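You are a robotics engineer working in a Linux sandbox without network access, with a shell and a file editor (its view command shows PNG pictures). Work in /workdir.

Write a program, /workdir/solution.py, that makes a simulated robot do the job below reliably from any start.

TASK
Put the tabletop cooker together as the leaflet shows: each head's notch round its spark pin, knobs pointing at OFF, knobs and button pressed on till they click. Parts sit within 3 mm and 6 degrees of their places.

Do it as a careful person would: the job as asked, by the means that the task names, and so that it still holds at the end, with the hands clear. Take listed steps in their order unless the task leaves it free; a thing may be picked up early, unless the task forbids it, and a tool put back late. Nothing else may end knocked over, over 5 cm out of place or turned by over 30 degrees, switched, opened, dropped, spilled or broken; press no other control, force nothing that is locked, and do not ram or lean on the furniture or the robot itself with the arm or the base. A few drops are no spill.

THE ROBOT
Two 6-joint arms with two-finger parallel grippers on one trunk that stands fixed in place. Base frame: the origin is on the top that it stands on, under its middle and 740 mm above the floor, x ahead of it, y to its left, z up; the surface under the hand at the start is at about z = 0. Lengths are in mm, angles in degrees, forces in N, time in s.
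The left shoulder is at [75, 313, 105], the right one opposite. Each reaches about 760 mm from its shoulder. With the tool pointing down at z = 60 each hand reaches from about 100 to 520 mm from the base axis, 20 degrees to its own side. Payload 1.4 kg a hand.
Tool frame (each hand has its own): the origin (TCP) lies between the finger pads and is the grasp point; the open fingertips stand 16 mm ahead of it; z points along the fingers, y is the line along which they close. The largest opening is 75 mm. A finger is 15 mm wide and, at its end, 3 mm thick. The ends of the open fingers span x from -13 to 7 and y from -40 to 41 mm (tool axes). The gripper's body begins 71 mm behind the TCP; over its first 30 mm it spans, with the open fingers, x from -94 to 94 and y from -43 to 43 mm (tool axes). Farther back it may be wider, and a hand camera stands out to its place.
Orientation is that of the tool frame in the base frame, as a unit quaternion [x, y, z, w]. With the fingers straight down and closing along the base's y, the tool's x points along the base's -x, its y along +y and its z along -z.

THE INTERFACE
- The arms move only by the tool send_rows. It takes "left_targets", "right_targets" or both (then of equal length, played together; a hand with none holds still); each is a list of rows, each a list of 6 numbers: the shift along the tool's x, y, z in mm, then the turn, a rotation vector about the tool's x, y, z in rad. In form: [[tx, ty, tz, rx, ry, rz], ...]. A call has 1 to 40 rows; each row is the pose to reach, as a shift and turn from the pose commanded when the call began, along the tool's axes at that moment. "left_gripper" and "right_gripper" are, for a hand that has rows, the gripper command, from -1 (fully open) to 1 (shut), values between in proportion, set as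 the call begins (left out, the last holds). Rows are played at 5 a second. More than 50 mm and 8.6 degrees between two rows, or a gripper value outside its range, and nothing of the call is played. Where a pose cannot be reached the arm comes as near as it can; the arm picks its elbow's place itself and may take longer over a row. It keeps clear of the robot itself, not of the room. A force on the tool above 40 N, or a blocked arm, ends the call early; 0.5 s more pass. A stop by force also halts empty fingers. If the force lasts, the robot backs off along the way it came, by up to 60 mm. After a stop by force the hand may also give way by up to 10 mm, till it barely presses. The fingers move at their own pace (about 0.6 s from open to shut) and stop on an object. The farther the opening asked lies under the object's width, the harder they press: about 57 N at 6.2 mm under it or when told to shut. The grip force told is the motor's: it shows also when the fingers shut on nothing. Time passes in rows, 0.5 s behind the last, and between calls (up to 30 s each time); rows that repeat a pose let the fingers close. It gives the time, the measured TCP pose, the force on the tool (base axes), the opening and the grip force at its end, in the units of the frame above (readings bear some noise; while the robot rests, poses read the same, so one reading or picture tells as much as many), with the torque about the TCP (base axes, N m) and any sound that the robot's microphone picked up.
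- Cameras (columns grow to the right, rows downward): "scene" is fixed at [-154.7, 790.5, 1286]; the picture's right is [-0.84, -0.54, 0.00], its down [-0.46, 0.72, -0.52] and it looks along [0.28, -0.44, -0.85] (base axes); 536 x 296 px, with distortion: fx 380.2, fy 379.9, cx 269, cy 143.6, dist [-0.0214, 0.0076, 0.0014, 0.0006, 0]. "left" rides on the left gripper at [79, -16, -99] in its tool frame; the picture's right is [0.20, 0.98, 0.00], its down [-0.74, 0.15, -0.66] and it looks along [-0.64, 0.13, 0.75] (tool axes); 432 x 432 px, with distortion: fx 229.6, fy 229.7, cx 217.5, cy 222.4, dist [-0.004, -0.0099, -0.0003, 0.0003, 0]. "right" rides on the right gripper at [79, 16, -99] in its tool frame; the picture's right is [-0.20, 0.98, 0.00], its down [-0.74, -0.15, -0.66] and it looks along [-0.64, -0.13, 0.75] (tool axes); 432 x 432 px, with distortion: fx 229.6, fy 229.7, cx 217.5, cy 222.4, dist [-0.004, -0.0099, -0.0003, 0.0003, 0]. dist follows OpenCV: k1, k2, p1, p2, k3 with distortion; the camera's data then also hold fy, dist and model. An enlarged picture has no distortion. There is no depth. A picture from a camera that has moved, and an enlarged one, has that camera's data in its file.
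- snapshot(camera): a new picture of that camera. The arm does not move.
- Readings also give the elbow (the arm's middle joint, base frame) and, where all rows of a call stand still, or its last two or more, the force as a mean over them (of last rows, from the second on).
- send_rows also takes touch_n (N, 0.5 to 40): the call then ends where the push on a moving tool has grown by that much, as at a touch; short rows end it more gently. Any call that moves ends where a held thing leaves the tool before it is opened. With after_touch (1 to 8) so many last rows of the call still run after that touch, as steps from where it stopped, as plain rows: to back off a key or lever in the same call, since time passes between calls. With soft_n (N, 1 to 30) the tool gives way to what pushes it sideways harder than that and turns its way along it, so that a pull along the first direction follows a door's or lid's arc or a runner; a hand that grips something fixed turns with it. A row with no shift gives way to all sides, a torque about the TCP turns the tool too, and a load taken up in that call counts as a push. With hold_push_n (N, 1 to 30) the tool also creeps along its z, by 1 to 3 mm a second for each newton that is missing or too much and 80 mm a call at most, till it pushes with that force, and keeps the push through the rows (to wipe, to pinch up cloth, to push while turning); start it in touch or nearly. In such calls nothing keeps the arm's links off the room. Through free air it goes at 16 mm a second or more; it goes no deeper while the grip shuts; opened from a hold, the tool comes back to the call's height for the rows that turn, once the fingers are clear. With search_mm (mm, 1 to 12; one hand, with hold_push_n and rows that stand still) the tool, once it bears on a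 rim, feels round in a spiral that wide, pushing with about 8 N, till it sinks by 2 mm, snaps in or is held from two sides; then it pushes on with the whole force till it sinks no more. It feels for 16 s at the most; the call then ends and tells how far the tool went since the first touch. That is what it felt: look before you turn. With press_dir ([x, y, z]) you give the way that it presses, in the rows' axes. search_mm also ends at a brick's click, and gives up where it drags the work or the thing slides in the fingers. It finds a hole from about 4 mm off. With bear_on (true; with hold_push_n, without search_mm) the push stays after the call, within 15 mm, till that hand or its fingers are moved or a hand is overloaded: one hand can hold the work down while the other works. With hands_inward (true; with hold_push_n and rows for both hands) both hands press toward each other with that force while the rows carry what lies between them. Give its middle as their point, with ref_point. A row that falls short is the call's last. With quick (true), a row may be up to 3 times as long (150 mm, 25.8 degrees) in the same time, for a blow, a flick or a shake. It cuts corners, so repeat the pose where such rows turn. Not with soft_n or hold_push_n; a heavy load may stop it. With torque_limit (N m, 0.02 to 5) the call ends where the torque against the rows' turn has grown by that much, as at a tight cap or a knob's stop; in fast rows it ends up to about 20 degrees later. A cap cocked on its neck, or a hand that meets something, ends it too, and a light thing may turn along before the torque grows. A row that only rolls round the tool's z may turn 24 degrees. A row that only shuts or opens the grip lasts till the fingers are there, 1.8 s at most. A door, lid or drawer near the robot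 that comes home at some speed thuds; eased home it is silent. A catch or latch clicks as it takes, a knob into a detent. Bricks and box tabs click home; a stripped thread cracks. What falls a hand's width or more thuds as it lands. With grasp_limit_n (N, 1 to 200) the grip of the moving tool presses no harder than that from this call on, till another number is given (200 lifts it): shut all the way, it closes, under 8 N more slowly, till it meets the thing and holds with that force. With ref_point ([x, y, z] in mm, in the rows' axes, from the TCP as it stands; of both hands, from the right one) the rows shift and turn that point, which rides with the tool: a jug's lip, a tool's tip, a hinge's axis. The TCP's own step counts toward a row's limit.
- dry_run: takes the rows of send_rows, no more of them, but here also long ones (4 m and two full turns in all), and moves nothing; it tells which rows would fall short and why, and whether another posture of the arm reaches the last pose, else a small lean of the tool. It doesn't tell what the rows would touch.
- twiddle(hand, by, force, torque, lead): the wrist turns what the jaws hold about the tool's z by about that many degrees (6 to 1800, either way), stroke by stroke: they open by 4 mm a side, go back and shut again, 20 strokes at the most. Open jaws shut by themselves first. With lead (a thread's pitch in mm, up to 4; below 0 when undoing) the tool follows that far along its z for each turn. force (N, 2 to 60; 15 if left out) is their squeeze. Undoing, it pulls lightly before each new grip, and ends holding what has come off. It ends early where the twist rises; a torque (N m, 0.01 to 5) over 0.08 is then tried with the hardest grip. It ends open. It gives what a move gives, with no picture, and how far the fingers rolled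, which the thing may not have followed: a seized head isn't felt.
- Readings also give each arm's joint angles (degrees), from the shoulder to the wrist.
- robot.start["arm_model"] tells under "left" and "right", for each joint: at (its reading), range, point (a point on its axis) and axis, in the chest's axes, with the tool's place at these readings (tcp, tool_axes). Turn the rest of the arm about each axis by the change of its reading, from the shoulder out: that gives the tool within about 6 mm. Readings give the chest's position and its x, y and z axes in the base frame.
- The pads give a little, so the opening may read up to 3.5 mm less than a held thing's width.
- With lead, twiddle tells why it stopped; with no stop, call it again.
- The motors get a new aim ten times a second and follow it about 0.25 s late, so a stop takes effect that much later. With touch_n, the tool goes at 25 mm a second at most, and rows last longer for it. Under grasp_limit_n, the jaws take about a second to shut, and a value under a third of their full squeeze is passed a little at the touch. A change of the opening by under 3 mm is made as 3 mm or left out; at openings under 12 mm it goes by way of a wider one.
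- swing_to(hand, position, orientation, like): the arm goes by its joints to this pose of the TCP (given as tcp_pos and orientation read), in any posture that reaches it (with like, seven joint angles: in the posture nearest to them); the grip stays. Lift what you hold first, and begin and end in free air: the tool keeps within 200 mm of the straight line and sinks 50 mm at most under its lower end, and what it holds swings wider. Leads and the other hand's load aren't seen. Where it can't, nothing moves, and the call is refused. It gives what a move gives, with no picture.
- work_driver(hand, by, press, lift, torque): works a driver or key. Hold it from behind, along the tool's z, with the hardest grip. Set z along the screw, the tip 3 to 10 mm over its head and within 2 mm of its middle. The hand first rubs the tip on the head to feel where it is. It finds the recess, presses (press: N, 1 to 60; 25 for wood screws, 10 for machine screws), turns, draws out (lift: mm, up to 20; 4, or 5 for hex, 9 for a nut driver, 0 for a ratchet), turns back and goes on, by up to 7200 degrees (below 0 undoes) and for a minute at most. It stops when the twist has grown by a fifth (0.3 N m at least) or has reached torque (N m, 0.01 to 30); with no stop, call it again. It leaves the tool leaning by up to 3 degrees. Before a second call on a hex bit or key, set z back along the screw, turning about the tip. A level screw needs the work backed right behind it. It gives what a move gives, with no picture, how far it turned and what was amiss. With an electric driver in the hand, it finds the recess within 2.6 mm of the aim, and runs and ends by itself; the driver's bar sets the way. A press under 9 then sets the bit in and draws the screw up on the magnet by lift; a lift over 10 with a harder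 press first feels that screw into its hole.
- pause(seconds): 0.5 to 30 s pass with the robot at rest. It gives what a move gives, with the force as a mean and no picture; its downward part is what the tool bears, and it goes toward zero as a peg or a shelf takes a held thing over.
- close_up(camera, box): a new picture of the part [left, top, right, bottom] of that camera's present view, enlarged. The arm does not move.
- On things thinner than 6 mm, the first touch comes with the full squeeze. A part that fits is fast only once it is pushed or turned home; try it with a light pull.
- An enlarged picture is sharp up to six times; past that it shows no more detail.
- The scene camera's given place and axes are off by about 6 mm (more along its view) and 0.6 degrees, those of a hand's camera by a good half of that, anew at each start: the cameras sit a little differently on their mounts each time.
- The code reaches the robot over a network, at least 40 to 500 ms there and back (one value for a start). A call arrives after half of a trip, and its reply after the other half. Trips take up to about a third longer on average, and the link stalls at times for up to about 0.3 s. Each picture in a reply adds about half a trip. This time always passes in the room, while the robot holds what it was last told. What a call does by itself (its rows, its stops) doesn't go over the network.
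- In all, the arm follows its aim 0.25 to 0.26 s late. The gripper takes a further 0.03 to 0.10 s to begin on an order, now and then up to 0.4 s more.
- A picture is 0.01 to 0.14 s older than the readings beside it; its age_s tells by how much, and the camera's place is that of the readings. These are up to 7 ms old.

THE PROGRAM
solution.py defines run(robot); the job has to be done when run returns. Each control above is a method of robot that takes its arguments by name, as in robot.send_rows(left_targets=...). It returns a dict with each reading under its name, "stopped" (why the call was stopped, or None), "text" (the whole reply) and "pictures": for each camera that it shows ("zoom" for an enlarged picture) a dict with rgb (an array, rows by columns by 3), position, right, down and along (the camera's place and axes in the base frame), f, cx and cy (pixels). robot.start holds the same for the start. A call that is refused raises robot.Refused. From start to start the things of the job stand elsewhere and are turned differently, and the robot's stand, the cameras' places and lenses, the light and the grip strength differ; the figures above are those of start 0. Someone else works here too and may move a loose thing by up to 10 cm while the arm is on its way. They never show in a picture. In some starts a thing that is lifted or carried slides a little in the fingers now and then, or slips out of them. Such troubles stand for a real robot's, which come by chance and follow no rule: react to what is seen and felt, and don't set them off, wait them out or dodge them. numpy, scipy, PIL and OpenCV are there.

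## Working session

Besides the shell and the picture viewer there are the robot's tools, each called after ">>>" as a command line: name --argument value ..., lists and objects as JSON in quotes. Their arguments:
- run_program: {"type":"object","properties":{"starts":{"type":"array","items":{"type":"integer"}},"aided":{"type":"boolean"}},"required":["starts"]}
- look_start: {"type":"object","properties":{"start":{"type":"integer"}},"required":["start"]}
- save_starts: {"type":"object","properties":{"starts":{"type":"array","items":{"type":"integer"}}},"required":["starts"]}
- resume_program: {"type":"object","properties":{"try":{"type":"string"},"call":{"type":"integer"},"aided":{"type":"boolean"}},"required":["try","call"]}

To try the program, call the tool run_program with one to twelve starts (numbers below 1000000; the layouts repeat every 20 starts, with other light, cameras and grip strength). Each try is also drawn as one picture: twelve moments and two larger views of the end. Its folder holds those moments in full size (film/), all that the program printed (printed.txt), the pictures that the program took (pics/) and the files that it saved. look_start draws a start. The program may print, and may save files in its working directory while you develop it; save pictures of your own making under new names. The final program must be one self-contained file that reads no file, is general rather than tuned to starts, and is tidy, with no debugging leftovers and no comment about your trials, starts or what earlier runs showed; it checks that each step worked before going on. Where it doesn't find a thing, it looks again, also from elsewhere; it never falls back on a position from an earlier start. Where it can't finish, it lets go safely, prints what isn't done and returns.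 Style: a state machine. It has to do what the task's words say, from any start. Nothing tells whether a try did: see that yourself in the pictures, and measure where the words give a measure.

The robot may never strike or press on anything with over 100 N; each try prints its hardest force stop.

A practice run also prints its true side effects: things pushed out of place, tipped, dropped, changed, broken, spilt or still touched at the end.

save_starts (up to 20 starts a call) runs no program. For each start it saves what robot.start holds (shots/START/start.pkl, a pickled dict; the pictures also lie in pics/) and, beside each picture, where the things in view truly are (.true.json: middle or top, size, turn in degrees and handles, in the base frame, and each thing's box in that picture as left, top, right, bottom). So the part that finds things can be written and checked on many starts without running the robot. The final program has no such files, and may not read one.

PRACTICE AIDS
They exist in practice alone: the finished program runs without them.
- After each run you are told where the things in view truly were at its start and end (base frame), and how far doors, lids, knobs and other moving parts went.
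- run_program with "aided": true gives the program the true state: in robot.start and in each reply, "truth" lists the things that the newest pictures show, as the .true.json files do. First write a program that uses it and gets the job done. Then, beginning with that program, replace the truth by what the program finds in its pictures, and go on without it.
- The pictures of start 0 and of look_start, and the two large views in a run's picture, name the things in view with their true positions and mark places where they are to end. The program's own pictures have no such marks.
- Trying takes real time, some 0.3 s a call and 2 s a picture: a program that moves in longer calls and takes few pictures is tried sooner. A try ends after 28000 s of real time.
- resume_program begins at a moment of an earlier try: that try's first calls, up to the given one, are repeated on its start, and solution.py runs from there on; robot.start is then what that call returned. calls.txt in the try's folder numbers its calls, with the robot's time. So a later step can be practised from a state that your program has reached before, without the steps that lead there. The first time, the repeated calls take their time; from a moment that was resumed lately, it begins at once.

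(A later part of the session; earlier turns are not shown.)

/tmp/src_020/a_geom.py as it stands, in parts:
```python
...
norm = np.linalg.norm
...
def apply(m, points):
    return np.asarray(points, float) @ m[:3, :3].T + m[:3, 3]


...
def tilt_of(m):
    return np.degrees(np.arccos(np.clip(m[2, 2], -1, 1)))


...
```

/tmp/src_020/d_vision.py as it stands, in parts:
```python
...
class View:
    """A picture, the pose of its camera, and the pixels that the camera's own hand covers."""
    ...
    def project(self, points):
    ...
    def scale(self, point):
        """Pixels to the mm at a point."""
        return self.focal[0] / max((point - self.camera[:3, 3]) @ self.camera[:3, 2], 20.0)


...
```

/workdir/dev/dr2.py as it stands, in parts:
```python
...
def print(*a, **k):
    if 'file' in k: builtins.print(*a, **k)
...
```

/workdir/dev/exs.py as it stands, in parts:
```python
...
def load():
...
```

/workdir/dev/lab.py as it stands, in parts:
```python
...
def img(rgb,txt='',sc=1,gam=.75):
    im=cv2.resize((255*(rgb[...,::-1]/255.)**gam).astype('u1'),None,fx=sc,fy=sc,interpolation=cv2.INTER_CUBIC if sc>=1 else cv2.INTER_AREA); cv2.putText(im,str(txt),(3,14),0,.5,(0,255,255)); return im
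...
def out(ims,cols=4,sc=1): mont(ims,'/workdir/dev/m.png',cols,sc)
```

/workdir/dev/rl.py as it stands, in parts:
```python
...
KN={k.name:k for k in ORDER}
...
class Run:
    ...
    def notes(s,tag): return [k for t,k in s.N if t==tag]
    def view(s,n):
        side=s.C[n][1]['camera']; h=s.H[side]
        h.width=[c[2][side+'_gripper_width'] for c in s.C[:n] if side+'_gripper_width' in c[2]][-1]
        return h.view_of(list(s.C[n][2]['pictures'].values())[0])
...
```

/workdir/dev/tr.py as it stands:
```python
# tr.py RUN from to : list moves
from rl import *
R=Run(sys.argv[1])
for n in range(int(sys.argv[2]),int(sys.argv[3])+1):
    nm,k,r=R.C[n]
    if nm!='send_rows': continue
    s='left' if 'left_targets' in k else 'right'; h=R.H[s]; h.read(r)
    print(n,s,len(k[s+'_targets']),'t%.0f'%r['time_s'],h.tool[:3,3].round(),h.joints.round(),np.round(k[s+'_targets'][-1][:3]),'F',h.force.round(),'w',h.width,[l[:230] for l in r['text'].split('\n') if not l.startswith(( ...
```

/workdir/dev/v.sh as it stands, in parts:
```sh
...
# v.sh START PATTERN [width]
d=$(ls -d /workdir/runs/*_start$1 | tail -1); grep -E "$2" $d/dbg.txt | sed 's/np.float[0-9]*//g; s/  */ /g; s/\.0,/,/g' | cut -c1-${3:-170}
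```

>>> run_program --starts '[0,3,6,9,11,14,17,18]' --aided true

```text
start 0: the program ran to its end; ended at 1257 s after 943 calls; force stops 0; side effects: drip ring was dropped, not set down; pan support was dropped, not set down; drip ring was dropped, not set down; burner lid was dropped, not set down; flame ring was dropped, not set down; burner head was dropped, not set down; picture: runs/023_start0/film.png
truly, at the start (base frame, mm): tabletop cooker middle [358.0, 130.0, 41.0], turned -90.0 degrees; drip ring middle [220.0, 548.0, 14.0], turned -171.0 degrees; burner head middle [413.0, 362.0, 20.0], turned -115.0 degrees; flame ring middle [373.0, 558.0, 17.0], turned 47.0 degrees; burner lid middle [204.0, 338.0, 12.0], turned -6.0 degrees; pan support middle [522.0, 516.0, 28.0], turned -85.0 degrees; drip ring middle [244.0, -268.0, 16.0], turned -27.0 degrees; burner head middle [398.0, -110.0, 20.0], turned -68.0 degrees; flame ring middle [454.0, -198.0, 17.0], turned 33.0 degrees; burner lid middle [253.0, -80.0, 16.0], turned -80.0 degrees; pan support middle [452.0, -316.0, 28.0], turned -104.0 degrees; cooker knob middle [585.0, 376.0, 14.0], turned 85.0 degrees; cooker knob middle [529.0, -140.0, 19.0], turned -98.0 degrees; spark button middle [365.0, 488.0, 19.0], turned 72.0 degrees; drying board middle [353.0, -191.0, 5.0], turned -93.0 degrees; drying board middle [373.0, 445.0, 5.0], turned -90.0 degrees
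truly, at the end (base frame, mm): tabletop cooker middle [358.0, 130.0, 41.0], turned -90.0 degrees; drip ring middle [377.0, 488.0, 25.0], turned 50.0 degrees; burner head middle [435.0, 361.0, 20.0], turned -113.0 degrees; flame ring middle [396.0, 577.0, 15.0], turned -97.0 degrees; burner lid middle [206.0, 344.0, 13.0], turned -5.0 degrees; pan support middle [509.0, 510.0, 28.0], turned -87.0 degrees; drip ring middle [239.0, -269.0, 16.0], turned -28.0 degrees; burner head middle [307.0, -151.0, 20.0], turned -67.0 degrees; flame ring middle [472.0, -272.0, 34.0], turned -81.0 degrees; burner lid middle [251.0, -79.0, 16.0], turned -82.0 degrees; pan support middle [484.0, -317.0, 28.0], turned 106.0 degrees; cooker knob middle [586.0, 391.0, 13.0], turned -95.0 degrees; cooker knob middle [467.0, -111.0, 24.0], turned -105.0 degrees; spark button middle [353.0, 538.0, 19.0], turned 119.0 degrees; drying board middle [373.0, 445.0, 5.0], turned -90.0 degrees; napkin middle [154.0, 839.0, 17.0], its own corners [[125.0, 813.0, 1.0], [70.0, 874.0, 10.0], [194.0, 982.0, 1.0], [226.0, 742.0, 4.0]], 32% lying open

start 3: the program ran to its end; ended at 1374 s after 1030 calls; force stops 0; side effects: burner head was dropped, not set down; drip ring was dropped, not set down; flame ring was dropped, not set down; flame ring was dropped, not set down; drip ring was dropped, not set down; burner lid was dropped, not set down; picture: runs/023_start3/film.png
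truly, at the start (base frame, mm): tabletop cooker middle [370.0, 75.0, 41.0], turned -93.0 degrees; drip ring middle [254.0, 482.0, 16.0], turned -72.0 degrees; burner head middle [400.0, 358.0, 20.0], turned 91.0 degrees; flame ring middle [331.0, 327.0, 17.0], turned -90.0 degrees; burner lid middle [206.0, 311.0, 14.0], turned -129.0 degrees; pan support middle [423.0, 481.0, 33.0], turned 162.0 degrees; drip ring middle [280.0, -329.0, 16.0], turned -139.0 degrees; burner head middle [413.0, -152.0, 20.0], turned -65.0 degrees; flame ring middle [333.0, -152.0, 17.0], turned -90.0 degrees; pan support middle [462.0, -367.0, 28.0], turned -85.0 degrees; cooker knob middle [491.0, 355.0, 24.0], turned 170.0 degrees; cooker knob middle [496.0, -187.0, 24.0], turned -90.0 degrees; spark button middle [267.0, 383.0, 19.0], turned -116.0 degrees; drying board middle [373.0, -235.0, 5.0], turned -90.0 degrees; drying board middle [371.0, 410.0, 5.0], turned -90.0 degrees; cooker leaflet middle [643.0, 80.0, 133.0], turned -90.0 degrees
truly, at the end (base frame, mm): tabletop cooker middle [370.0, 75.0, 41.0], turned -93.0 degrees; drip ring middle [255.0, 486.0, 16.0], turned -81.0 degrees; burner head middle [418.0, 287.0, 20.0], turned -45.0 degrees; flame ring middle [328.0, 321.0, 17.0], turned -93.0 degrees; burner lid middle [295.0, 357.0, 16.0], turned -106.0 degrees; pan support middle [417.0, 422.0, 39.0], turned 156.0 degrees; drip ring middle [315.0, -293.0, 16.0], turned -131.0 degrees; flame ring middle [361.0, -139.0, 17.0], turned 74.0 degrees; burner lid middle [326.0, -178.0, 16.0], turned 29.0 degrees; pan support middle [437.0, -361.0, 28.0], turned -84.0 degrees; cooker knob middle [464.0, 357.0, 24.0], turned -179.0 degrees; cooker knob middle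 [496.0, -210.0, 23.0], turned 128.0 degrees; spark button middle [291.0, 312.0, 20.0], turned -69.0 degrees; drying board middle [371.0, 410.0, 5.0], turned -90.0 degrees; napkin middle [154.0, 789.0, 17.0], its own corners [[125.0, 763.0, 1.0], [70.0, 824.0, 10.0], [194.0, 932.0, 1.0], [226.0, 692.0, 4.0]], 32% lying open; drying board middle [373.0, -235.0, 5.0], turned -90.0 degrees

start 6: the program ran to its end; ended at 1316 s after 829 calls; force stops 0; side effects: burner lid was dropped, not set down; pan support was dropped, not set down; drip ring was dropped, not set down; burner lid was dropped, not set down; picture: runs/023_start6/film.png
truly, at the start (base frame, mm): tabletop cooker middle [331.0, 125.0, 41.0], turned -93.0 degrees; drip ring middle [232.0, 566.0, 16.0], turned 127.0 degrees; burner head middle [363.0, 362.0, 20.0], turned -115.0 degrees; flame ring middle [283.0, 362.0, 17.0], turned -90.0 degrees; burner lid middle [169.0, 343.0, 16.0], turned -170.0 degrees; pan support middle [401.0, 535.0, 28.0], turned -93.0 degrees; drip ring middle [227.0, -276.0, 16.0], turned 5.0 degrees; burner head middle [415.0, -154.0, 20.0], turned -100.0 degrees; flame ring middle [305.0, -89.0, 17.0], turned 5.0 degrees; burner lid middle [175.0, -111.0, 16.0], turned -67.0 degrees; pan support middle [411.0, -295.0, 28.0], turned 26.0 degrees; cooker knob middle [463.0, 372.0, 24.0], turned -90.0 degrees; cooker knob middle [493.0, -117.0, 20.0], turned -5.0 degrees; spark button middle [311.0, 425.0, 19.0], turned -90.0 degrees; drying board middle [323.0, 445.0, 5.0], turned -90.0 degrees; drying board middle [323.0, -185.0, 5.0], turned -90.0 degrees
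truly, at the end (base frame, mm): tabletop cooker middle [331.0, 125.0, 41.0], turned -93.0 degrees; drip ring middle [272.0, 624.0, 6.0], turned 44.0 degrees; burner head middle [382.0, 336.0, 20.0], turned 103.0 degrees; burner lid middle [189.0, 339.0, 16.0], turned -168.0 degrees; pan support middle [435.0, 444.0, 28.0], turned -92.0 degrees; drip ring middle [277.0, -219.0, 16.0], turned 7.0 degrees; burner head middle [407.0, -140.0, 20.0], turned 73.0 degrees; burner lid middle [109.0, -158.0, 6.0], turned 40.0 degrees; pan support middle [396.0, -292.0, 28.0], turned 26.0 degrees; cooker knob middle [470.0, 353.0, 24.0], turned 164.0 degrees; cooker knob middle [464.0, -149.0, 28.0], turned 8.0 degrees; spark button middle [321.0, 400.0, 19.0], turned -77.0 degrees; drying board middle [323.0, 445.0, 5.0], turned -90.0 degrees; napkin middle [104.0, 839.0, 17.0], its own corners [[75.0, 813.0, 1.0], [20.0, 874.0, 10.0], [144.0, 982.0, 1.0], [176.0, 742.0, 4.0]], 32% lying open; drying board middle [323.0, -185.0, 5.0], turned -90.0 degrees

start 9: the program ran to its end; ended at 1090 s after 963 calls; force stops 0; side effects: flame ring was dropped, not set down; pan support was dropped, not set down; drip ring was dropped, not set down; pan support was dropped, not set down; picture: runs/023_start9/film.png
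truly, at the start (base frame, mm): tabletop cooker middle [358.0, 130.0, 41.0], turned -90.0 degrees; drip ring middle [225.0, 554.0, 14.0], turned 35.0 degrees; burner head middle [413.0, 362.0, 20.0], turned -115.0 degrees; flame ring middle [278.0, 330.0, 17.0], turned -83.0 degrees; burner lid middle [253.0, 417.0, 16.0], turned -172.0 degrees; pan support middle [508.0, 532.0, 28.0], turned 19.0 degrees; drip ring middle [237.0, -263.0, 16.0], turned -50.0 degrees; burner head middle [365.0, -116.0, 20.0], turned 109.0 degrees; flame ring middle [354.0, -269.0, 17.0], turned -64.0 degrees; pan support middle [489.0, -223.0, 28.0], turned -94.0 degrees; cooker knob middle [524.0, 402.0, 24.0], turned -89.0 degrees; cooker knob middle [444.0, -93.0, 24.0], turned -88.0 degrees; spark button middle [360.0, 452.0, 19.0], turned -12.0 degrees; drying board middle [373.0, 445.0, 5.0], turned -90.0 degrees; drying board middle [327.0, -181.0, 5.0], turned -88.0 degrees; napkin middle [154.0, 839.0, 17.0], its own corners [[125.0, 813.0, 1.0], [70.0, 874.0, 10.0], [194.0, 982.0, 1.0], [226.0, 742.0, 4.0]], 32% lying open
truly, at the end (base frame, mm): tabletop cooker middle [358.0, 130.0, 41.0], turned -90.0 degrees; drip ring middle [279.0, 517.0, 16.0], turned 22.0 degrees; burner lid middle [274.0, 404.0, 16.0], turned -178.0 degrees; pan support middle [532.0, 502.0, 28.0], turned 10.0 degrees; drip ring middle [305.0, -195.0, 21.0], turned -31.0 degrees; burner head middle [369.0, -125.0, 20.0], turned 110.0 degrees; flame ring middle [340.0, -273.0, 17.0], turned -65.0 degrees; burner lid middle [274.0, -129.0, 16.0], turned -105.0 degrees; pan support middle [447.0, -205.0, 33.0], turned -111.0 degrees; cooker knob middle [558.0, 432.0, 14.0], turned -101.0 degrees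; cooker knob middle [467.0, -85.0, 23.0], turned -174.0 degrees; drying board middle [373.0, 445.0, 5.0], turned -90.0 degrees; napkin middle [154.0, 839.0, 17.0], its own corners [[125.0, 813.0, 1.0], [70.0, 874.0, 10.0], [194.0, 982.0, 1.0], [226.0, 742.0, 4.0]], 32% lying open; drying board middle [327.0, -181.0, 5.0], turned -88.0 degrees

start 11: the program ran to its end; ended at 1200 s after 1039 calls; force stops 0; side effects: burner lid was dropped, not set down; drip ring was dropped, not set down; burner lid was dropped, not set down; flame ring was dropped, not set down; drip ring was dropped, not set down; pan support was dropped, not set down; picture: runs/023_start11/film.png
truly, at the start (base frame, mm): tabletop cooker middle [358.0, 80.0, 41.0], turned -90.0 degrees; drip ring middle [224.0, 523.0, 13.0], turned -129.0 degrees; burner head middle [413.0, 312.0, 20.0], turned -115.0 degrees; flame ring middle [322.0, 285.0, 17.0], turned -118.0 degrees; burner lid middle [229.0, 338.0, 16.0], turned 103.0 degrees; pan support middle [472.0, 440.0, 33.0], turned 86.0 degrees; drip ring middle [213.0, -337.0, 15.0], turned 163.0 degrees; burner head middle [382.0, -169.0, 20.0], turned 41.0 degrees; burner lid middle [334.0, -254.0, 16.0], turned 89.0 degrees; pan support middle [460.0, -305.0, 33.0], turned 163.0 degrees; cooker knob middle [511.0, 320.0, 24.0], turned -157.0 degrees; cooker knob middle [487.0, -170.0, 24.0], turned -94.0 degrees; spark button middle [367.0, 466.0, 19.0], turned -27.0 degrees; drying board middle [362.0, -245.0, 5.0], turned -94.0 degrees; drying board middle [373.0, 395.0, 5.0], turned -90.0 degrees; cooker leaflet middle [645.0, 103.0, 133.0], turned -90.0 degrees
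truly, at the end (base frame, mm): tabletop cooker middle [358.0, 80.0, 41.0], turned -90.0 degrees; drip ring middle [296.0, 489.0, 16.0], turned -138.0 degrees; burner head middle [312.0, 1021.0, 28.0], turned 85.0 degrees; flame ring middle [350.0, 177.0, 66.0], turned 102.0 degrees; burner lid middle [227.0, 342.0, 16.0], turned 100.0 degrees; pan support middle [499.0, 223.0, 56.0], turned 5.0 degrees; drip ring middle [233.0, -335.0, 16.0], turned 180.0 degrees; burner head middle [399.0, -131.0, 20.0], turned -70.0 degrees; flame ring middle [307.0, -134.0, 17.0], turned -34.0 degrees; burner lid middle [368.0, -208.0, 16.0], turned 107.0 degrees; pan support middle [450.0, -252.0, 33.0], turned 164.0 degrees; cooker knob middle [470.0, 323.0, 24.0], turned 145.0 degrees; cooker knob middle [488.0, -178.0, 24.0], turned -28.0 degrees; spark button middle [375.0, 410.0, 20.0], turned -38.0 degrees; drying board middle [374.0, 395.0, 5.0], turned -90.0 degrees; napkin middle [154.0, 789.0, 17.0], its own corners [[125.0, 763.0, 1.0], [70.0, 824.0, 10.0], [194.0, 932.0, 1.0], [226.0, 692.0, 4.0]], 32% lying open

start 14: the program ran to its end; ended at 1364 s after 953 calls; force stops 0; side effects: drip ring was dropped, not set down; flame ring was dropped, not set down; burner lid was dropped, not set down; drip ring was dropped, not set down; burner head was dropped, not set down; flame ring was dropped, not set down; picture: runs/023_start14/film.png
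truly, at the start (base frame, mm): tabletop cooker middle [374.0, 78.0, 41.0], turned -90.0 degrees; drip ring middle [240.0, 526.0, 14.0], turned 102.0 degrees; burner head middle [413.0, 312.0, 20.0], turned -115.0 degrees; flame ring middle [306.0, 424.0, 17.0], turned -179.0 degrees; burner lid middle [219.0, 369.0, 16.0], turned -143.0 degrees; pan support middle [472.0, 440.0, 33.0], turned -91.0 degrees; drip ring middle [204.0, -326.0, 14.0], turned 41.0 degrees; burner head middle [371.0, -127.0, 20.0], turned 179.0 degrees; flame ring middle [222.0, -139.0, 17.0], turned 75.0 degrees; burner lid middle [340.0, -260.0, 16.0], turned -127.0 degrees; pan support middle [455.0, -314.0, 28.0], turned -176.0 degrees; cooker knob middle [590.0, 331.0, 14.0], turned -3.0 degrees; cooker knob middle [497.0, -193.0, 24.0], turned 164.0 degrees; spark button middle [339.0, 358.0, 19.0], turned -101.0 degrees; drying board middle [373.0, -235.0, 5.0], turned -90.0 degrees; drying board middle [373.0, 395.0, 5.0], turned -90.0 degrees
truly, at the end (base frame, mm): tabletop cooker middle [374.0, 78.0, 41.0], turned -90.0 degrees; drip ring middle [254.0, 547.0, 12.0], turned 90.0 degrees; burner head middle [438.0, 313.0, 20.0], turned 85.0 degrees; flame ring middle [473.0, 330.0, 28.0], turned 51.0 degrees; burner lid middle [222.0, 362.0, 16.0], turned -125.0 degrees; pan support middle [463.0, 438.0, 33.0], turned -93.0 degrees; drip ring middle [211.0, -333.0, 14.0], turned 41.0 degrees; burner head middle [405.0, -115.0, 20.0], turned -48.0 degrees; pan support middle [433.0, -318.0, 28.0], turned -175.0 degrees; cooker knob middle [590.0, 381.0, 13.0], turned -178.0 degrees; cooker knob middle [480.0, -167.0, 23.0], turned 72.0 degrees; drying board middle [373.0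, 395.0, 5.0], turned -90.0 degrees; napkin middle [154.0, 789.0, 17.0], its own corners [[125.0, 763.0, 1.0], [70.0, 824.0, 10.0], [194.0, 932.0, 1.0], [226.0, 692.0, 4.0]], 32% lying open; drying board middle [373.0, -235.0, 5.0], turned -90.0 degrees

start 17: the program ran to its end; ended at 1128 s after 953 calls; force stops 0; side effects: flame ring was dropped, not set down; drip ring was dropped, not set down; burner lid was dropped, not set down; drip ring was dropped, not set down; flame ring was dropped, not set down; burner head was dropped, not set down; picture: runs/023_start17/film.png
truly, at the start (base frame, mm): tabletop cooker middle [351.0, 85.0, 41.0], turned -87.0 degrees; drip ring middle [253.0, 488.0, 16.0], turned -67.0 degrees; burner head middle [424.0, 334.0, 20.0], turned 91.0 degrees; flame ring middle [329.0, 323.0, 17.0], turned -91.0 degrees; burner lid middle [249.0, 324.0, 16.0], turned -91.0 degrees; pan support middle [453.0, 478.0, 33.0], turned -10.0 degrees; drip ring middle [227.0, -315.0, 16.0], turned -12.0 degrees; burner head middle [401.0, -181.0, 20.0], turned -70.0 degrees; flame ring middle [362.0, -333.0, 17.0], turned 23.0 degrees; burner lid middle [241.0, -168.0, 16.0], turned -95.0 degrees; pan support middle [509.0, -349.0, 28.0], turned 29.0 degrees; cooker knob middle [489.0, 321.0, 24.0], turned -91.0 degrees; cooker knob middle [480.0, -188.0, 24.0], turned -95.0 degrees; spark button middle [250.0, 375.0, 19.0], turned 90.0 degrees; drying board middle [354.0, -261.0, 5.0], turned -95.0 degrees; drying board middle [370.0, 405.0, 5.0], turned -91.0 degrees
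truly, at the end (base frame, mm): tabletop cooker middle [351.0, 85.0, 41.0], turned -87.0 degrees; drip ring middle [251.0, 499.0, 16.0], turned -56.0 degrees; burner head middle [390.0, 282.0, 20.0], turned -3.0 degrees; flame ring middle [339.0, 305.0, 17.0], turned -96.0 degrees; pan support middle [458.0, 418.0, 33.0], turned -8.0 degrees; drip ring middle [293.0, -279.0, 16.0], turned 4.0 degrees; burner head middle [414.0, -200.0, 27.0], turned 103.0 degrees; flame ring middle [409.0, -237.0, 17.0], turned 37.0 degrees; burner lid middle [230.0, -172.0, 16.0], turned -95.0 degrees; pan support middle [499.0, -270.0, 28.0], turned 23.0 degrees; cooker knob middle [514.0, 315.0, 24.0], turned -72.0 degrees; spark button middle [290.0, 305.0, 19.0], turned 69.0 degrees; drying board middle [370.0, 405.0, 5.0], turned -91.0 degrees; napkin middle [154.0, 789.0, 17.0], its own corners [[125.0, 763.0, 1.0], [70.0, 824.0, 10.0], [194.0, 932.0, 1.0], [226.0, 692.0, 4.0]], 32% lying open; drying board middle [354.0, -261.0, 5.0], turned -95.0 degrees

start 18: the program ran to its end; ended at 1089 s after 849 calls; force stops 0; side effects: flame ring was dropped, not set down; drip ring was dropped, not set down; flame ring was dropped, not set down; drip ring was dropped, not set down; burner head was dropped, not set down; burner lid was dropped, not set down; picture: runs/023_start18/film.png
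truly, at the start (base frame, mm): tabletop cooker middle [345.0, 70.0, 41.0], turned -90.0 degrees; drip ring middle [248.0, 517.0, 16.0], turned -145.0 degrees; burner head middle [420.0, 339.0, 20.0], turned 23.0 degrees; flame ring middle [333.0, 312.0, 17.0], turned -90.0 degrees; burner lid middle [240.0, 288.0, 16.0], turned -156.0 degrees; pan support middle [441.0, 533.0, 28.0], turned 134.0 degrees; drip ring middle [233.0, -314.0, 16.0], turned -50.0 degrees; burner head middle [410.0, -165.0, 20.0], turned -68.0 degrees; flame ring middle [318.0, -152.0, 17.0], turned 9.0 degrees; burner lid middle [224.0, -186.0, 16.0], turned -122.0 degrees; pan support middle [463.0, -365.0, 28.0], turned -124.0 degrees; cooker knob middle [531.0, 343.0, 24.0], turned -171.0 degrees; cooker knob middle [486.0, -207.0, 24.0], turned -108.0 degrees; spark button middle [361.0, 375.0, 19.0], turned -90.0 degrees; drying board middle [366.0, -246.0, 5.0], turned -93.0 degrees; drying board middle [373.0, 395.0, 5.0], turned -90.0 degrees
truly, at the end (base frame, mm): tabletop cooker middle [345.0, 70.0, 41.0], turned -90.0 degrees; drip ring middle [317.0, 460.0, 16.0], turned -160.0 degrees; burner head middle [366.0, 332.0, 20.0], turned -161.0 degrees; flame ring middle [348.0, 263.0, 15.0], turned -106.0 degrees; burner lid middle [281.0, 261.0, 12.0], turned -177.0 degrees; pan support middle [433.0, 528.0, 28.0], turned 135.0 degrees; drip ring middle [275.0, -280.0, 16.0], turned -35.0 degrees; flame ring middle [369.0, -193.0, 17.0], turned 31.0 degrees; burner lid middle [254.0, -186.0, 16.0], turned -122.0 degrees; pan support middle [455.0, -271.0, 33.0], turned -116.0 degrees; cooker knob middle [583.0, 344.0, 13.0], turned 13.0 degrees; cooker knob middle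 [527.0, -43.0, 16.0], turned 74.0 degrees; spark button middle [404.0, 295.0, 20.0], turned -45.0 degrees; drying board middle [373.0, 395.0, 5.0], turned -90.0 degrees; napkin middle [154.0, 789.0, 17.0], its own corners [[125.0, 763.0, 1.0], [70.0, 824.0, 10.0], [194.0, 932.0, 1.0], [226.0, 692.0, 4.0]], 32% lying open; drying board middle [366.0, -246.0, 5.0], turned -93.0 degrees
```

```bash
cd /workdir/dev; cat > dd.py <<'EOF'
from rl import *
import glob
D=[]
for d in sorted(glob.glob('/workdir/runs/023_*')):
    R=Run(d.split('/')[-1]); g=R.notes('loose')[0]
    for k in R.notes('drop'):
        k.update(run=d.split('start')[-1],ck=R.ck,V=[R.view(n) for n in k['looks']],W=[R.view(n) for n in k['wides']],ground=g['ground'].astype('u1'))
        for v in k['V']+k['W']: v.tone=None
        D.append(k)
pickle.dump([{**k,'V':[v.__dict__ for v in k['V']],'W':[v.__dict__ for v in k['W']]} for k in D],open('drops.pkl','wb'))
def good(k): return k['found'] is not None and abs(tilt_of(k['found'])-k['true']['tilt'])<8 and norm(apply(k['found'],KN[k['kind']].middle)-k['true']['centre'])<12
for t in (0,1):
  for kind in KN:
    S=[k for k in D if k['kind']==kind and k['tumble']==t]
    print(t,kind,len(S),'ok',sum(map(good,S)),'tilts',[(k['true']['tilt'],'ok' if good(k) else '-' if k['found'] is None else 'WRONG') for k in S if k['true']['tilt']>25 or not good(k)],'off',np.percentile([norm(k['at'][:2,3]-k['true']['centre'][:2]) for k in S]or[0],[50,90,100]).round(),'h',np.percentile([k['at'][2,3] for k in S]or[0],[10,50,90]).round())
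EOF
./py dd.py; grep -h -E 'GONE|SKIP' ../runs/023_*/dbg.txt | cut -c1-150
```

```text
0 drip ring 31 ok 31 tilts [] off [ 4.  9. 12.] h [ 68. 113. 135.]
0 burner head 28 ok 23 tilts [(180, '-'), (180, '-'), (69, '-'), (180, '-'), (180, '-')] off [ 3. 31. 70.] h [ 32.  91. 109.]
0 flame ring 29 ok 26 tilts [(180, 'WRONG'), (180, 'WRONG'), (159, 'WRONG')] off [ 2.  9. 41.] h [ 32. 103. 116.]
0 lid 24 ok 23 tilts [(136, '-')] off [ 4. 13. 27.] h [37. 70. 88.]
0 pan support 30 ok 30 tilts [] off [ 3. 17. 52.] h [ 28.  98. 116.]
0 knob 25 ok 20 tilts [(126, '-'), (126, '-'), (126, '-'), (126, '-'), (84, '-')] off [ 4. 38. 52.] h [ 33.  71. 102.]
0 spark button 14 ok 10 tilts [(90, '-'), (180, '-'), (90, '-'), (90, '-')] off [ 2. 38. 74.] h [68. 89. 91.]
1 drip ring 12 ok 12 tilts [] off [ 6. 36. 96.] h [131. 134. 172.]
1 burner head 6 ok 3 tilts [(90, '-'), (152, '-'), (180, '-')] off [ 25. 388. 710.] h [175. 179. 183.]
1 flame ring 10 ok 6 tilts [(159, 'WRONG'), (174, 'WRONG'), (147, 'WRONG'), (180, 'WRONG')] off [ 30. 121. 132.] h [135. 143. 176.]
1 lid 9 ok 7 tilts [(29, 'ok'), (26, 'ok'), (180, 'WRONG'), (180, 'WRONG')] off [ 5. 61. 85.] h [134. 136. 177.]
1 pan support 0 ok 0 tilts [] off [0. 0. 0.] h [0. 0. 0.]
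1 knob 6 ok 2 tilts [(126, '-'), (126, '-'), (117, '-'), (126, '-')] off [ 36. 108. 126.] h [166. 174. 181.]
1 spark button 3 ok 2 tilts [(180, '-')] off [ 9. 23. 27.] h [133. 135. 172.]
[234 307s] SKIP burner head the burner head is no longer where it was
[400 493s] SKIP lid the left arm stopped: stopped in row 5 (left hand): the held thing left the tool; the commanded pose is now the measured one
[886 1172s] SKIP knob the knob is no longer where it was
[239 384s] SKIP lid the right arm stopped: stopped in row 5 (right hand): the held thing left the tool; the commanded pose is now the measured one
[137 195s] SKIP lid the lid is no longer where it was
[759 1055s] SKIP pan support the pan support is no longer where it was
[839 1183s] DROP 1 burner head (413.5 -40.3 178.6 y-62.5 t70.3) GONE
[859 1211s] DROP 1 flame ring (329.9 322.6 133.5 y-91.0 t1.1) GONE
[946 1252s] SKIP knob the knob is no longer where it was
[973 1294s] DROP 1 burner head (402.9 288.3 180.2 y47.4 t62.1) GONE
[982 1307s] SKIP lid the fingers missed the lid
[1009 1343s] DROP 1 drip ring (311.6 -289.5 133.9 y-127.0 t1.6) GONE
[1028 1369s] DROP 1 drip ring (255.1 481.7 133.6 y-81.3 t1.4) GONE
[575 892s] SKIP knob the knob is no longer where it was
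[821 1295s] SKIP drip ring the drip ring is no longer where it was
[597 752s] SKIP spark button the fingers do not get round the spark button
[614 777s] SKIP lid the fingers do not get round the lid
[630 796s] SKIP flame ring the fingers do not get round the flame ring
[646 814s] SKIP pan support the fingers do not get round the pan support
[685 861s] SKIP drip ring the fingers do not get round the drip ring
[836 925s] SKIP knob the fingers do not get round the knob
[854 953s] SKIP burner head the fingers do not get round the burner head
[870 974s] SKIP lid the fingers do not get round the lid
[907 1025s] SKIP burner head the left hand is held up on its way
```

```bash
cd /workdir; grep -l 'do not get round' runs/023_*/dbg.txt; for f in $(grep -l 'do not get round' runs/023_*/dbg.txt); do echo $f; grep -E -B2 'do not get round|held up' $f | sed 's/np.float[0-9]*//g; s/  */ /g' | cut -c1-130; done
```

```text
runs/023_start9/dbg.txt
runs/023_start9/dbg.txt
[593 749s] pre [ 0.2 -0.8 -0.4 0. 0.1 0. ] 0.87 118
[597 752s] at [ 3.3 25.5 -12.7 0.1 -0.5 0.3] [ 3.7 3.2 11. ]
[597 752s] SKIP spark button the fingers do not get round the spark button
[610 773s] pre [ 1.6 -3.1 10.4 -0.2 0. 0. ] 0.76 121
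[614 777s] at [25.6 -5.4 -3.1 -0.1 0.1 0.2] [-0.4 -0.7 2. ]
[614 777s] SKIP lid the fingers do not get round the lid
[626 792s] pre [-0.7 -1.2 -1.2 0.4 0.5 0. ] 0.87 235
[630 796s] at [-6.5 23.5 -5.5 0.4 0.3 0.3] [ 0.3 -0.4 7. ]
[630 796s] SKIP flame ring the fingers do not get round the flame ring
[642 810s] pre [ 0. 0.9 1. -0. -0. -0. ] 0.82 290
[646 814s] at [12. 23. -1.2 -0.4 -0. 0.1] [0.8 0.5 1.7]
[646 814s] SKIP pan support the fingers do not get round the pan support
--
[681 857s] pre [-0.3 -0.2 -1.3 -0.3 0.4 0. ] 0.83 245
[685 861s] at [-6.3 23.6 -1. -0.2 -0.3 0.2] [-0.6 0. 0.2]
[685 861s] SKIP drip ring the fingers do not get round the drip ring
--
[832 921s] pre [-0.9 3. -0.7 -1.8 0.9 0.2] 0.64 78
[836 925s] at [-11.6 20.8 -6.5 1.1 -1.2 -0.3] [ 1. -0.3 5.3]
[836 925s] SKIP knob the fingers do not get round the knob
[850 949s] pre [ 1.7 -4.2 9.1 -1.7 1. -0.6] 0.82 286
[854 953s] at [-10.5 -24.2 -13.3 -0.4 0.5 0.1] [ 2.6 -3.5 7.5]
[854 953s] SKIP burner head the fingers do not get round the burner head
[866 970s] pre [ 0.1 -0.6 -0.8 0.4 -0.2 -0. ] 0.86 111
[870 974s] at [ 2.4 25.1 -8.9 0.6 0. 0.2] [ 1.1 1.5 11.4]
[870 974s] SKIP lid the fingers do not get round the lid
--
[903 1015s] examine knob (467.0 -85.0 9.0 y-174.0 t0.0) [((0.2), '(466.3 -84.8 11.6 y111.0 t3.8)'), ((0.19), '(466.4 -81.9 9.2 y10
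[903 1015s] DROP 1 knob (446.2 -55.3 175.0 y-26.3 t61.6) true [467.0, -85.0, 23.0] 126 off 36 found None
[907 1025s] SKIP burner head the left hand is held up on its way
```

```bash
cd /workdir/dev; awk -F'[][ ]' '$2>=545 && $2<=597' ../runs/023_start9/dbg.txt | sed 's/np.float[0-9]*//g; s/  */ /g' | cut -c1-140; ./py tr.py 023_start9 555 597 | cut -c1-420
```

```text
[560 695s] examine knob (550.0 421.0 9.0 y-113.0 t0.0) [((0.71), '(547.7 421.3 5.9 y-23.8 t18.2)'), ((0.71), '(547.7 421.2 5.9 y-23.8 t18.1)
[560 695s] DROP 0 knob (564.5 420.2 43.3 y-2.4 t0.8) true [550.0, 421.0, 19.0] 18 off 14 found (551.9 421.0 18.9 y-23.8 t18.2)
[565 710s] pre [ 3.7 -3.1 9.5 -1.5 0.9 -0.4] 0.85 307
[569 714s] at [-0.4 1.8 -2.4 -0.8 -0.2 0. ] [ 0.4 -1.2 1.1]
[570 716s] width 55.6 56.2
[587 741s] examine burner head (370.0 -124.0 9.0 y109.0 t0.0) [((0.9), '(370.7 -124.0 8.3 y-159.9 t0.5)'), ((0.9), '(370.7 -124.0 8.3 y-159.
[587 741s] DROP 0 burner head (375.1 -127.0 76.8 y-159.7 t9.0) true [370.0, -124.0, 20.0] 0 off 6 found (370.6 -124.0 18.6 y-159.9 t0.5)
[593 749s] pre [ 0.2 -0.8 -0.4 0. 0.1 0. ] 0.87 118
[597 752s] at [ 3.3 25.5 -12.7 0.1 -0.5 0.3] [ 3.7 3.2 11. ]
[597 752s] SKIP spark button the fingers do not get round the spark button
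555 left 7 t689 [533. 418. 114.] [ 14.  43.  33.  86. -13. -44.] [  7. -12.   1.] F [-12.  -2.  -6.] w 75.0 []
557 left 13 t692 [538. 443. 110.] [20. 43. 34. 83. 20. 48.] [-24.  10.   9.] F [-5. -3. -1.] w 75.0 []
559 left 7 t695 [533. 431. 116.] [17. 40. 38. 79.  2.  2.] [ -8. -13.  -4.] F [11.  3.  4.] w 75.0 []
561 left 1 t698 [534. 430. 115.] [16. 40. 38. 78.  2.  2.] [0. 0. 0.] F [4. 2. 2.] w 70.0 []
562 right 13 t701 [ 288. -382.  218.] [-20.  -8.  75.  97.   0.  -2.] [ 264. -187. -160.] F [-2.  2. -3.] w 74.5 []
563 left 36 t709 [ 367. -113.   73.] [-58.  53.  24.  95.   6. 101.] [ 303. -501.  -74.] F [ 5. -8.  2.] w 70.0 []
564 left 2 t710 [ 370. -113.   59.] [-57.  53.  27.  92.   6. 101.] [ 2. -1. 12.] F [ 2. -3.  0.] w 70.0 []
566 left 1 t711 [ 371. -115.   60.] [-57.  53.  28.  91.   8. 102.] [ 1.  3. -3.] F [ 2. -2.  0.] w 70.0 []
567 left 2 t712 [ 372. -116.   38.] [-57.  52.  34.  85.   8. 102.] [ 1. -1. 23.] F [-4.  4.  0.] w 70.0 []
568 left 1 t713 [ 373. -121.   44.] [-57.  52.  33.  85.   8. 102.] [-1.  2.  1.] F [-3.  4. -1.] w 70.0 []
569 left 1 t714 [ 372. -121.   40.] [-57.  52.  33.  85.   9. 102.] [-0. -2.  4.] F [ 0. -1.  1.] w 70.0 []
570 left 1 t716 [ 372. -120.   40.] [-57.  52.  34.  85.   9. 102.] [ 0. -0. -0.] F [-2.  4. -0.] w 55.6 []
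571 left 3 t717 [ 371. -119.   55.] [-57.  54.  27.  91.   9. 102.] [ -3.   4. -21.] F [-3.  4. -3.] w 55.6 []
572 left 3 t718 [ 375. -123.   98.] [-57.  54.  17.  97.   9. 102.] [ -5.   8. -45.] F [ 3. -3.  1.] w 55.6 []
573 left 2 t720 [ 380. -132.  135.] [-57.  52.  14.  96.   8. 102.] [ -6.   1. -33.] F [-4.  4. -5.] w 60.6 []
574 left 1 t722 [ 384. -136.  140.] [-57.  52.  12.  96.   8. 102.] [ 0. -0.  0.] F [ 1. -0.  1.] w 74.5 ["left hand out of reach, approached as far as the arm can: row 1 (row 1: the arm can't take that pose from this posture; short by 0.0 mm and 5.0 degrees)"]
575 left 3 t723 [ 367. -117.  155.] [-57.  36.  38.  83.   8. 101.] [ -1.   7. -19.] F [ 6. -8.  3.] w 74.5 []
576 left 1 t724 [ 366. -115.  150.] [-57.  36.  39.  83.   8. 101.] [0. 0. 0.] F [ 2. -2.  1.] w 74.5 []
577 left 24 t729 [274. 399. 219.] [ 27. -10.  76.  95.   3.   7.] [  89. -465. -275.] F [3. 1. 5.] w 74.5 []
578 right 11 t732 [ 386. -125.  128.] [29. 32. 48. 99.  0. -0.] [ 12. 282.  92.] F [-4. -2. -2.] w 74.5 []
580 right 1 t733 [ 392. -120.  111.] [29. 33. 50. 95.  1. -1.] [-6.  3. 20.] F [1. 0. 1.] w 74.5 []
582 right 7 t736 [ 384. -108.  103.] [ 36.  31.  55.  93.   0. -40.] [ 2. 18.  2.] F [-2. -1. -1.] w 74.5 []
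584 right 12 t739 [ 387. -134.  108.] [23. 28. 59. 92.  1. 37.] [ 27. -12.  -4.] F [8. 4. 3.] w 74.5 []
586 right 6 t741 [ 391. -120.  110.] [29. 33. 51. 94.  0. -0.] [ 1. 16.  1.] F [5. 4. 3.] w 74.5 []
588 left 1 t744 [272. 399. 218.] [ 28. -11.  77.  95.   3.   7.] [ 0.  0. -0.] F [1. 0. 1.] w 34.6 []
589 left 8 t746 [340. 469.  73.] [33. 19. 79. 77. -1. -2.] [-37.  44. 174.] F [ 1. -0.  2.] w 34.6 []
590 left 1 t747 [341. 469.  62.] [33. 20. 80. 75. -1. -2.] [ 1.  0. 10.] F [-0.  0.  1.] w 34.6 []
591 left 1 t748 [341. 469.  63.] [33. 20. 80. 75. -1. -2.] [0. 0. 0.] F [ 0. -0.  1.] w 34.6 []
592 left 1 t749 [341. 469.  63.] [33. 20. 80. 75. -1. -2.] [0. 0. 0.] F [-1. -1.  1.] w 34.6 []
594 left 1 t750 [341. 468.  54.] [32. 20. 82. 73. -1. -2.] [ 1. -1.  8.] F [0. 1. 3.] w 34.6 []
595 left 3 t751 [340. 469.  43.] [33. 21. 84. 71. -1. -2.] [ 2.  1. 24.] F [ 5.  3. 10.] w 34.6 []
596 left 1 t752 [340. 469.  43.] [33. 21. 84. 71. -1. -2.] [0. 0. 0.] F [ 4.  3. 11.] w 34.6 []
597 left 1 t752 [340. 469.  43.] [33. 21. 84. 71. -1. -2.] [0. 0. 0.] F [ 4.  3. 11.] w 34.6 []
```

```bash
cd /workdir/dev; cat > dl.py <<'EOF'
from rl import *
def mkview(d):
    v=View.__new__(View); v.__dict__.update(d); v.shrunken={}; v.tone=cv2.GaussianBlur(v.rgb.astype(np.float32),(0,0),0.7); return v
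D=pickle.load(open('/workdir/dev/drops.pkl','rb'))
for i,k in enumerate(D): k['i']=i
def crop(v,c,r,n=170):
    u=v.project(np.array(c,float)); s=v.scale(np.array(c,float))*r
    M=np.array([[n/2/s,0,n/2-u[0]*n/2/s],[0,n/2/s,n/2-u[1]*n/2/s]]); return cv2.warpAffine(v.rgb,M,(n,n),flags=cv2.INTER_CUBIC)
EOF
cat > /tmp/a.py <<'EOF'
from dl import *
ims=[]
for kind in KN:
    S=[k for k in D if k['kind']==kind and k['true']['tilt']>45][:8]
    if kind=='flame ring': S+=[k for k in D if k['kind']==kind and k['true']['tilt']<45][::8]
    for k in S: ims.append(img(crop(mkview(k['V'][0]),k['true']['centre'],KN[kind].radius+14),f"{k['i']} {k['true']['tilt']}"))
out(ims,9)
EOF
./py /tmp/a.py && echo done
```

```text
Traceback (most recent call last):
  File "/tmp/a.py", line 6, in <module>
    for k in S: ims.append(img(crop(mkview(k['V'][0]),k['true']['centre'],KN[kind].radius+14),f"{k['i']} {k['true']['tilt']}"))
                                           ~~~~~~^^^
IndexError: list index out of range
```

```bash
cd /workdir/dev; sed -i "s/^for i,k in enumerate(D): k\['i'\]=i/D=[k for k in D if k['V']]\nfor i,k in enumerate(D): k['i']=i/" dl.py; ./py /tmp/a.py && echo done
```

```text
done
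```

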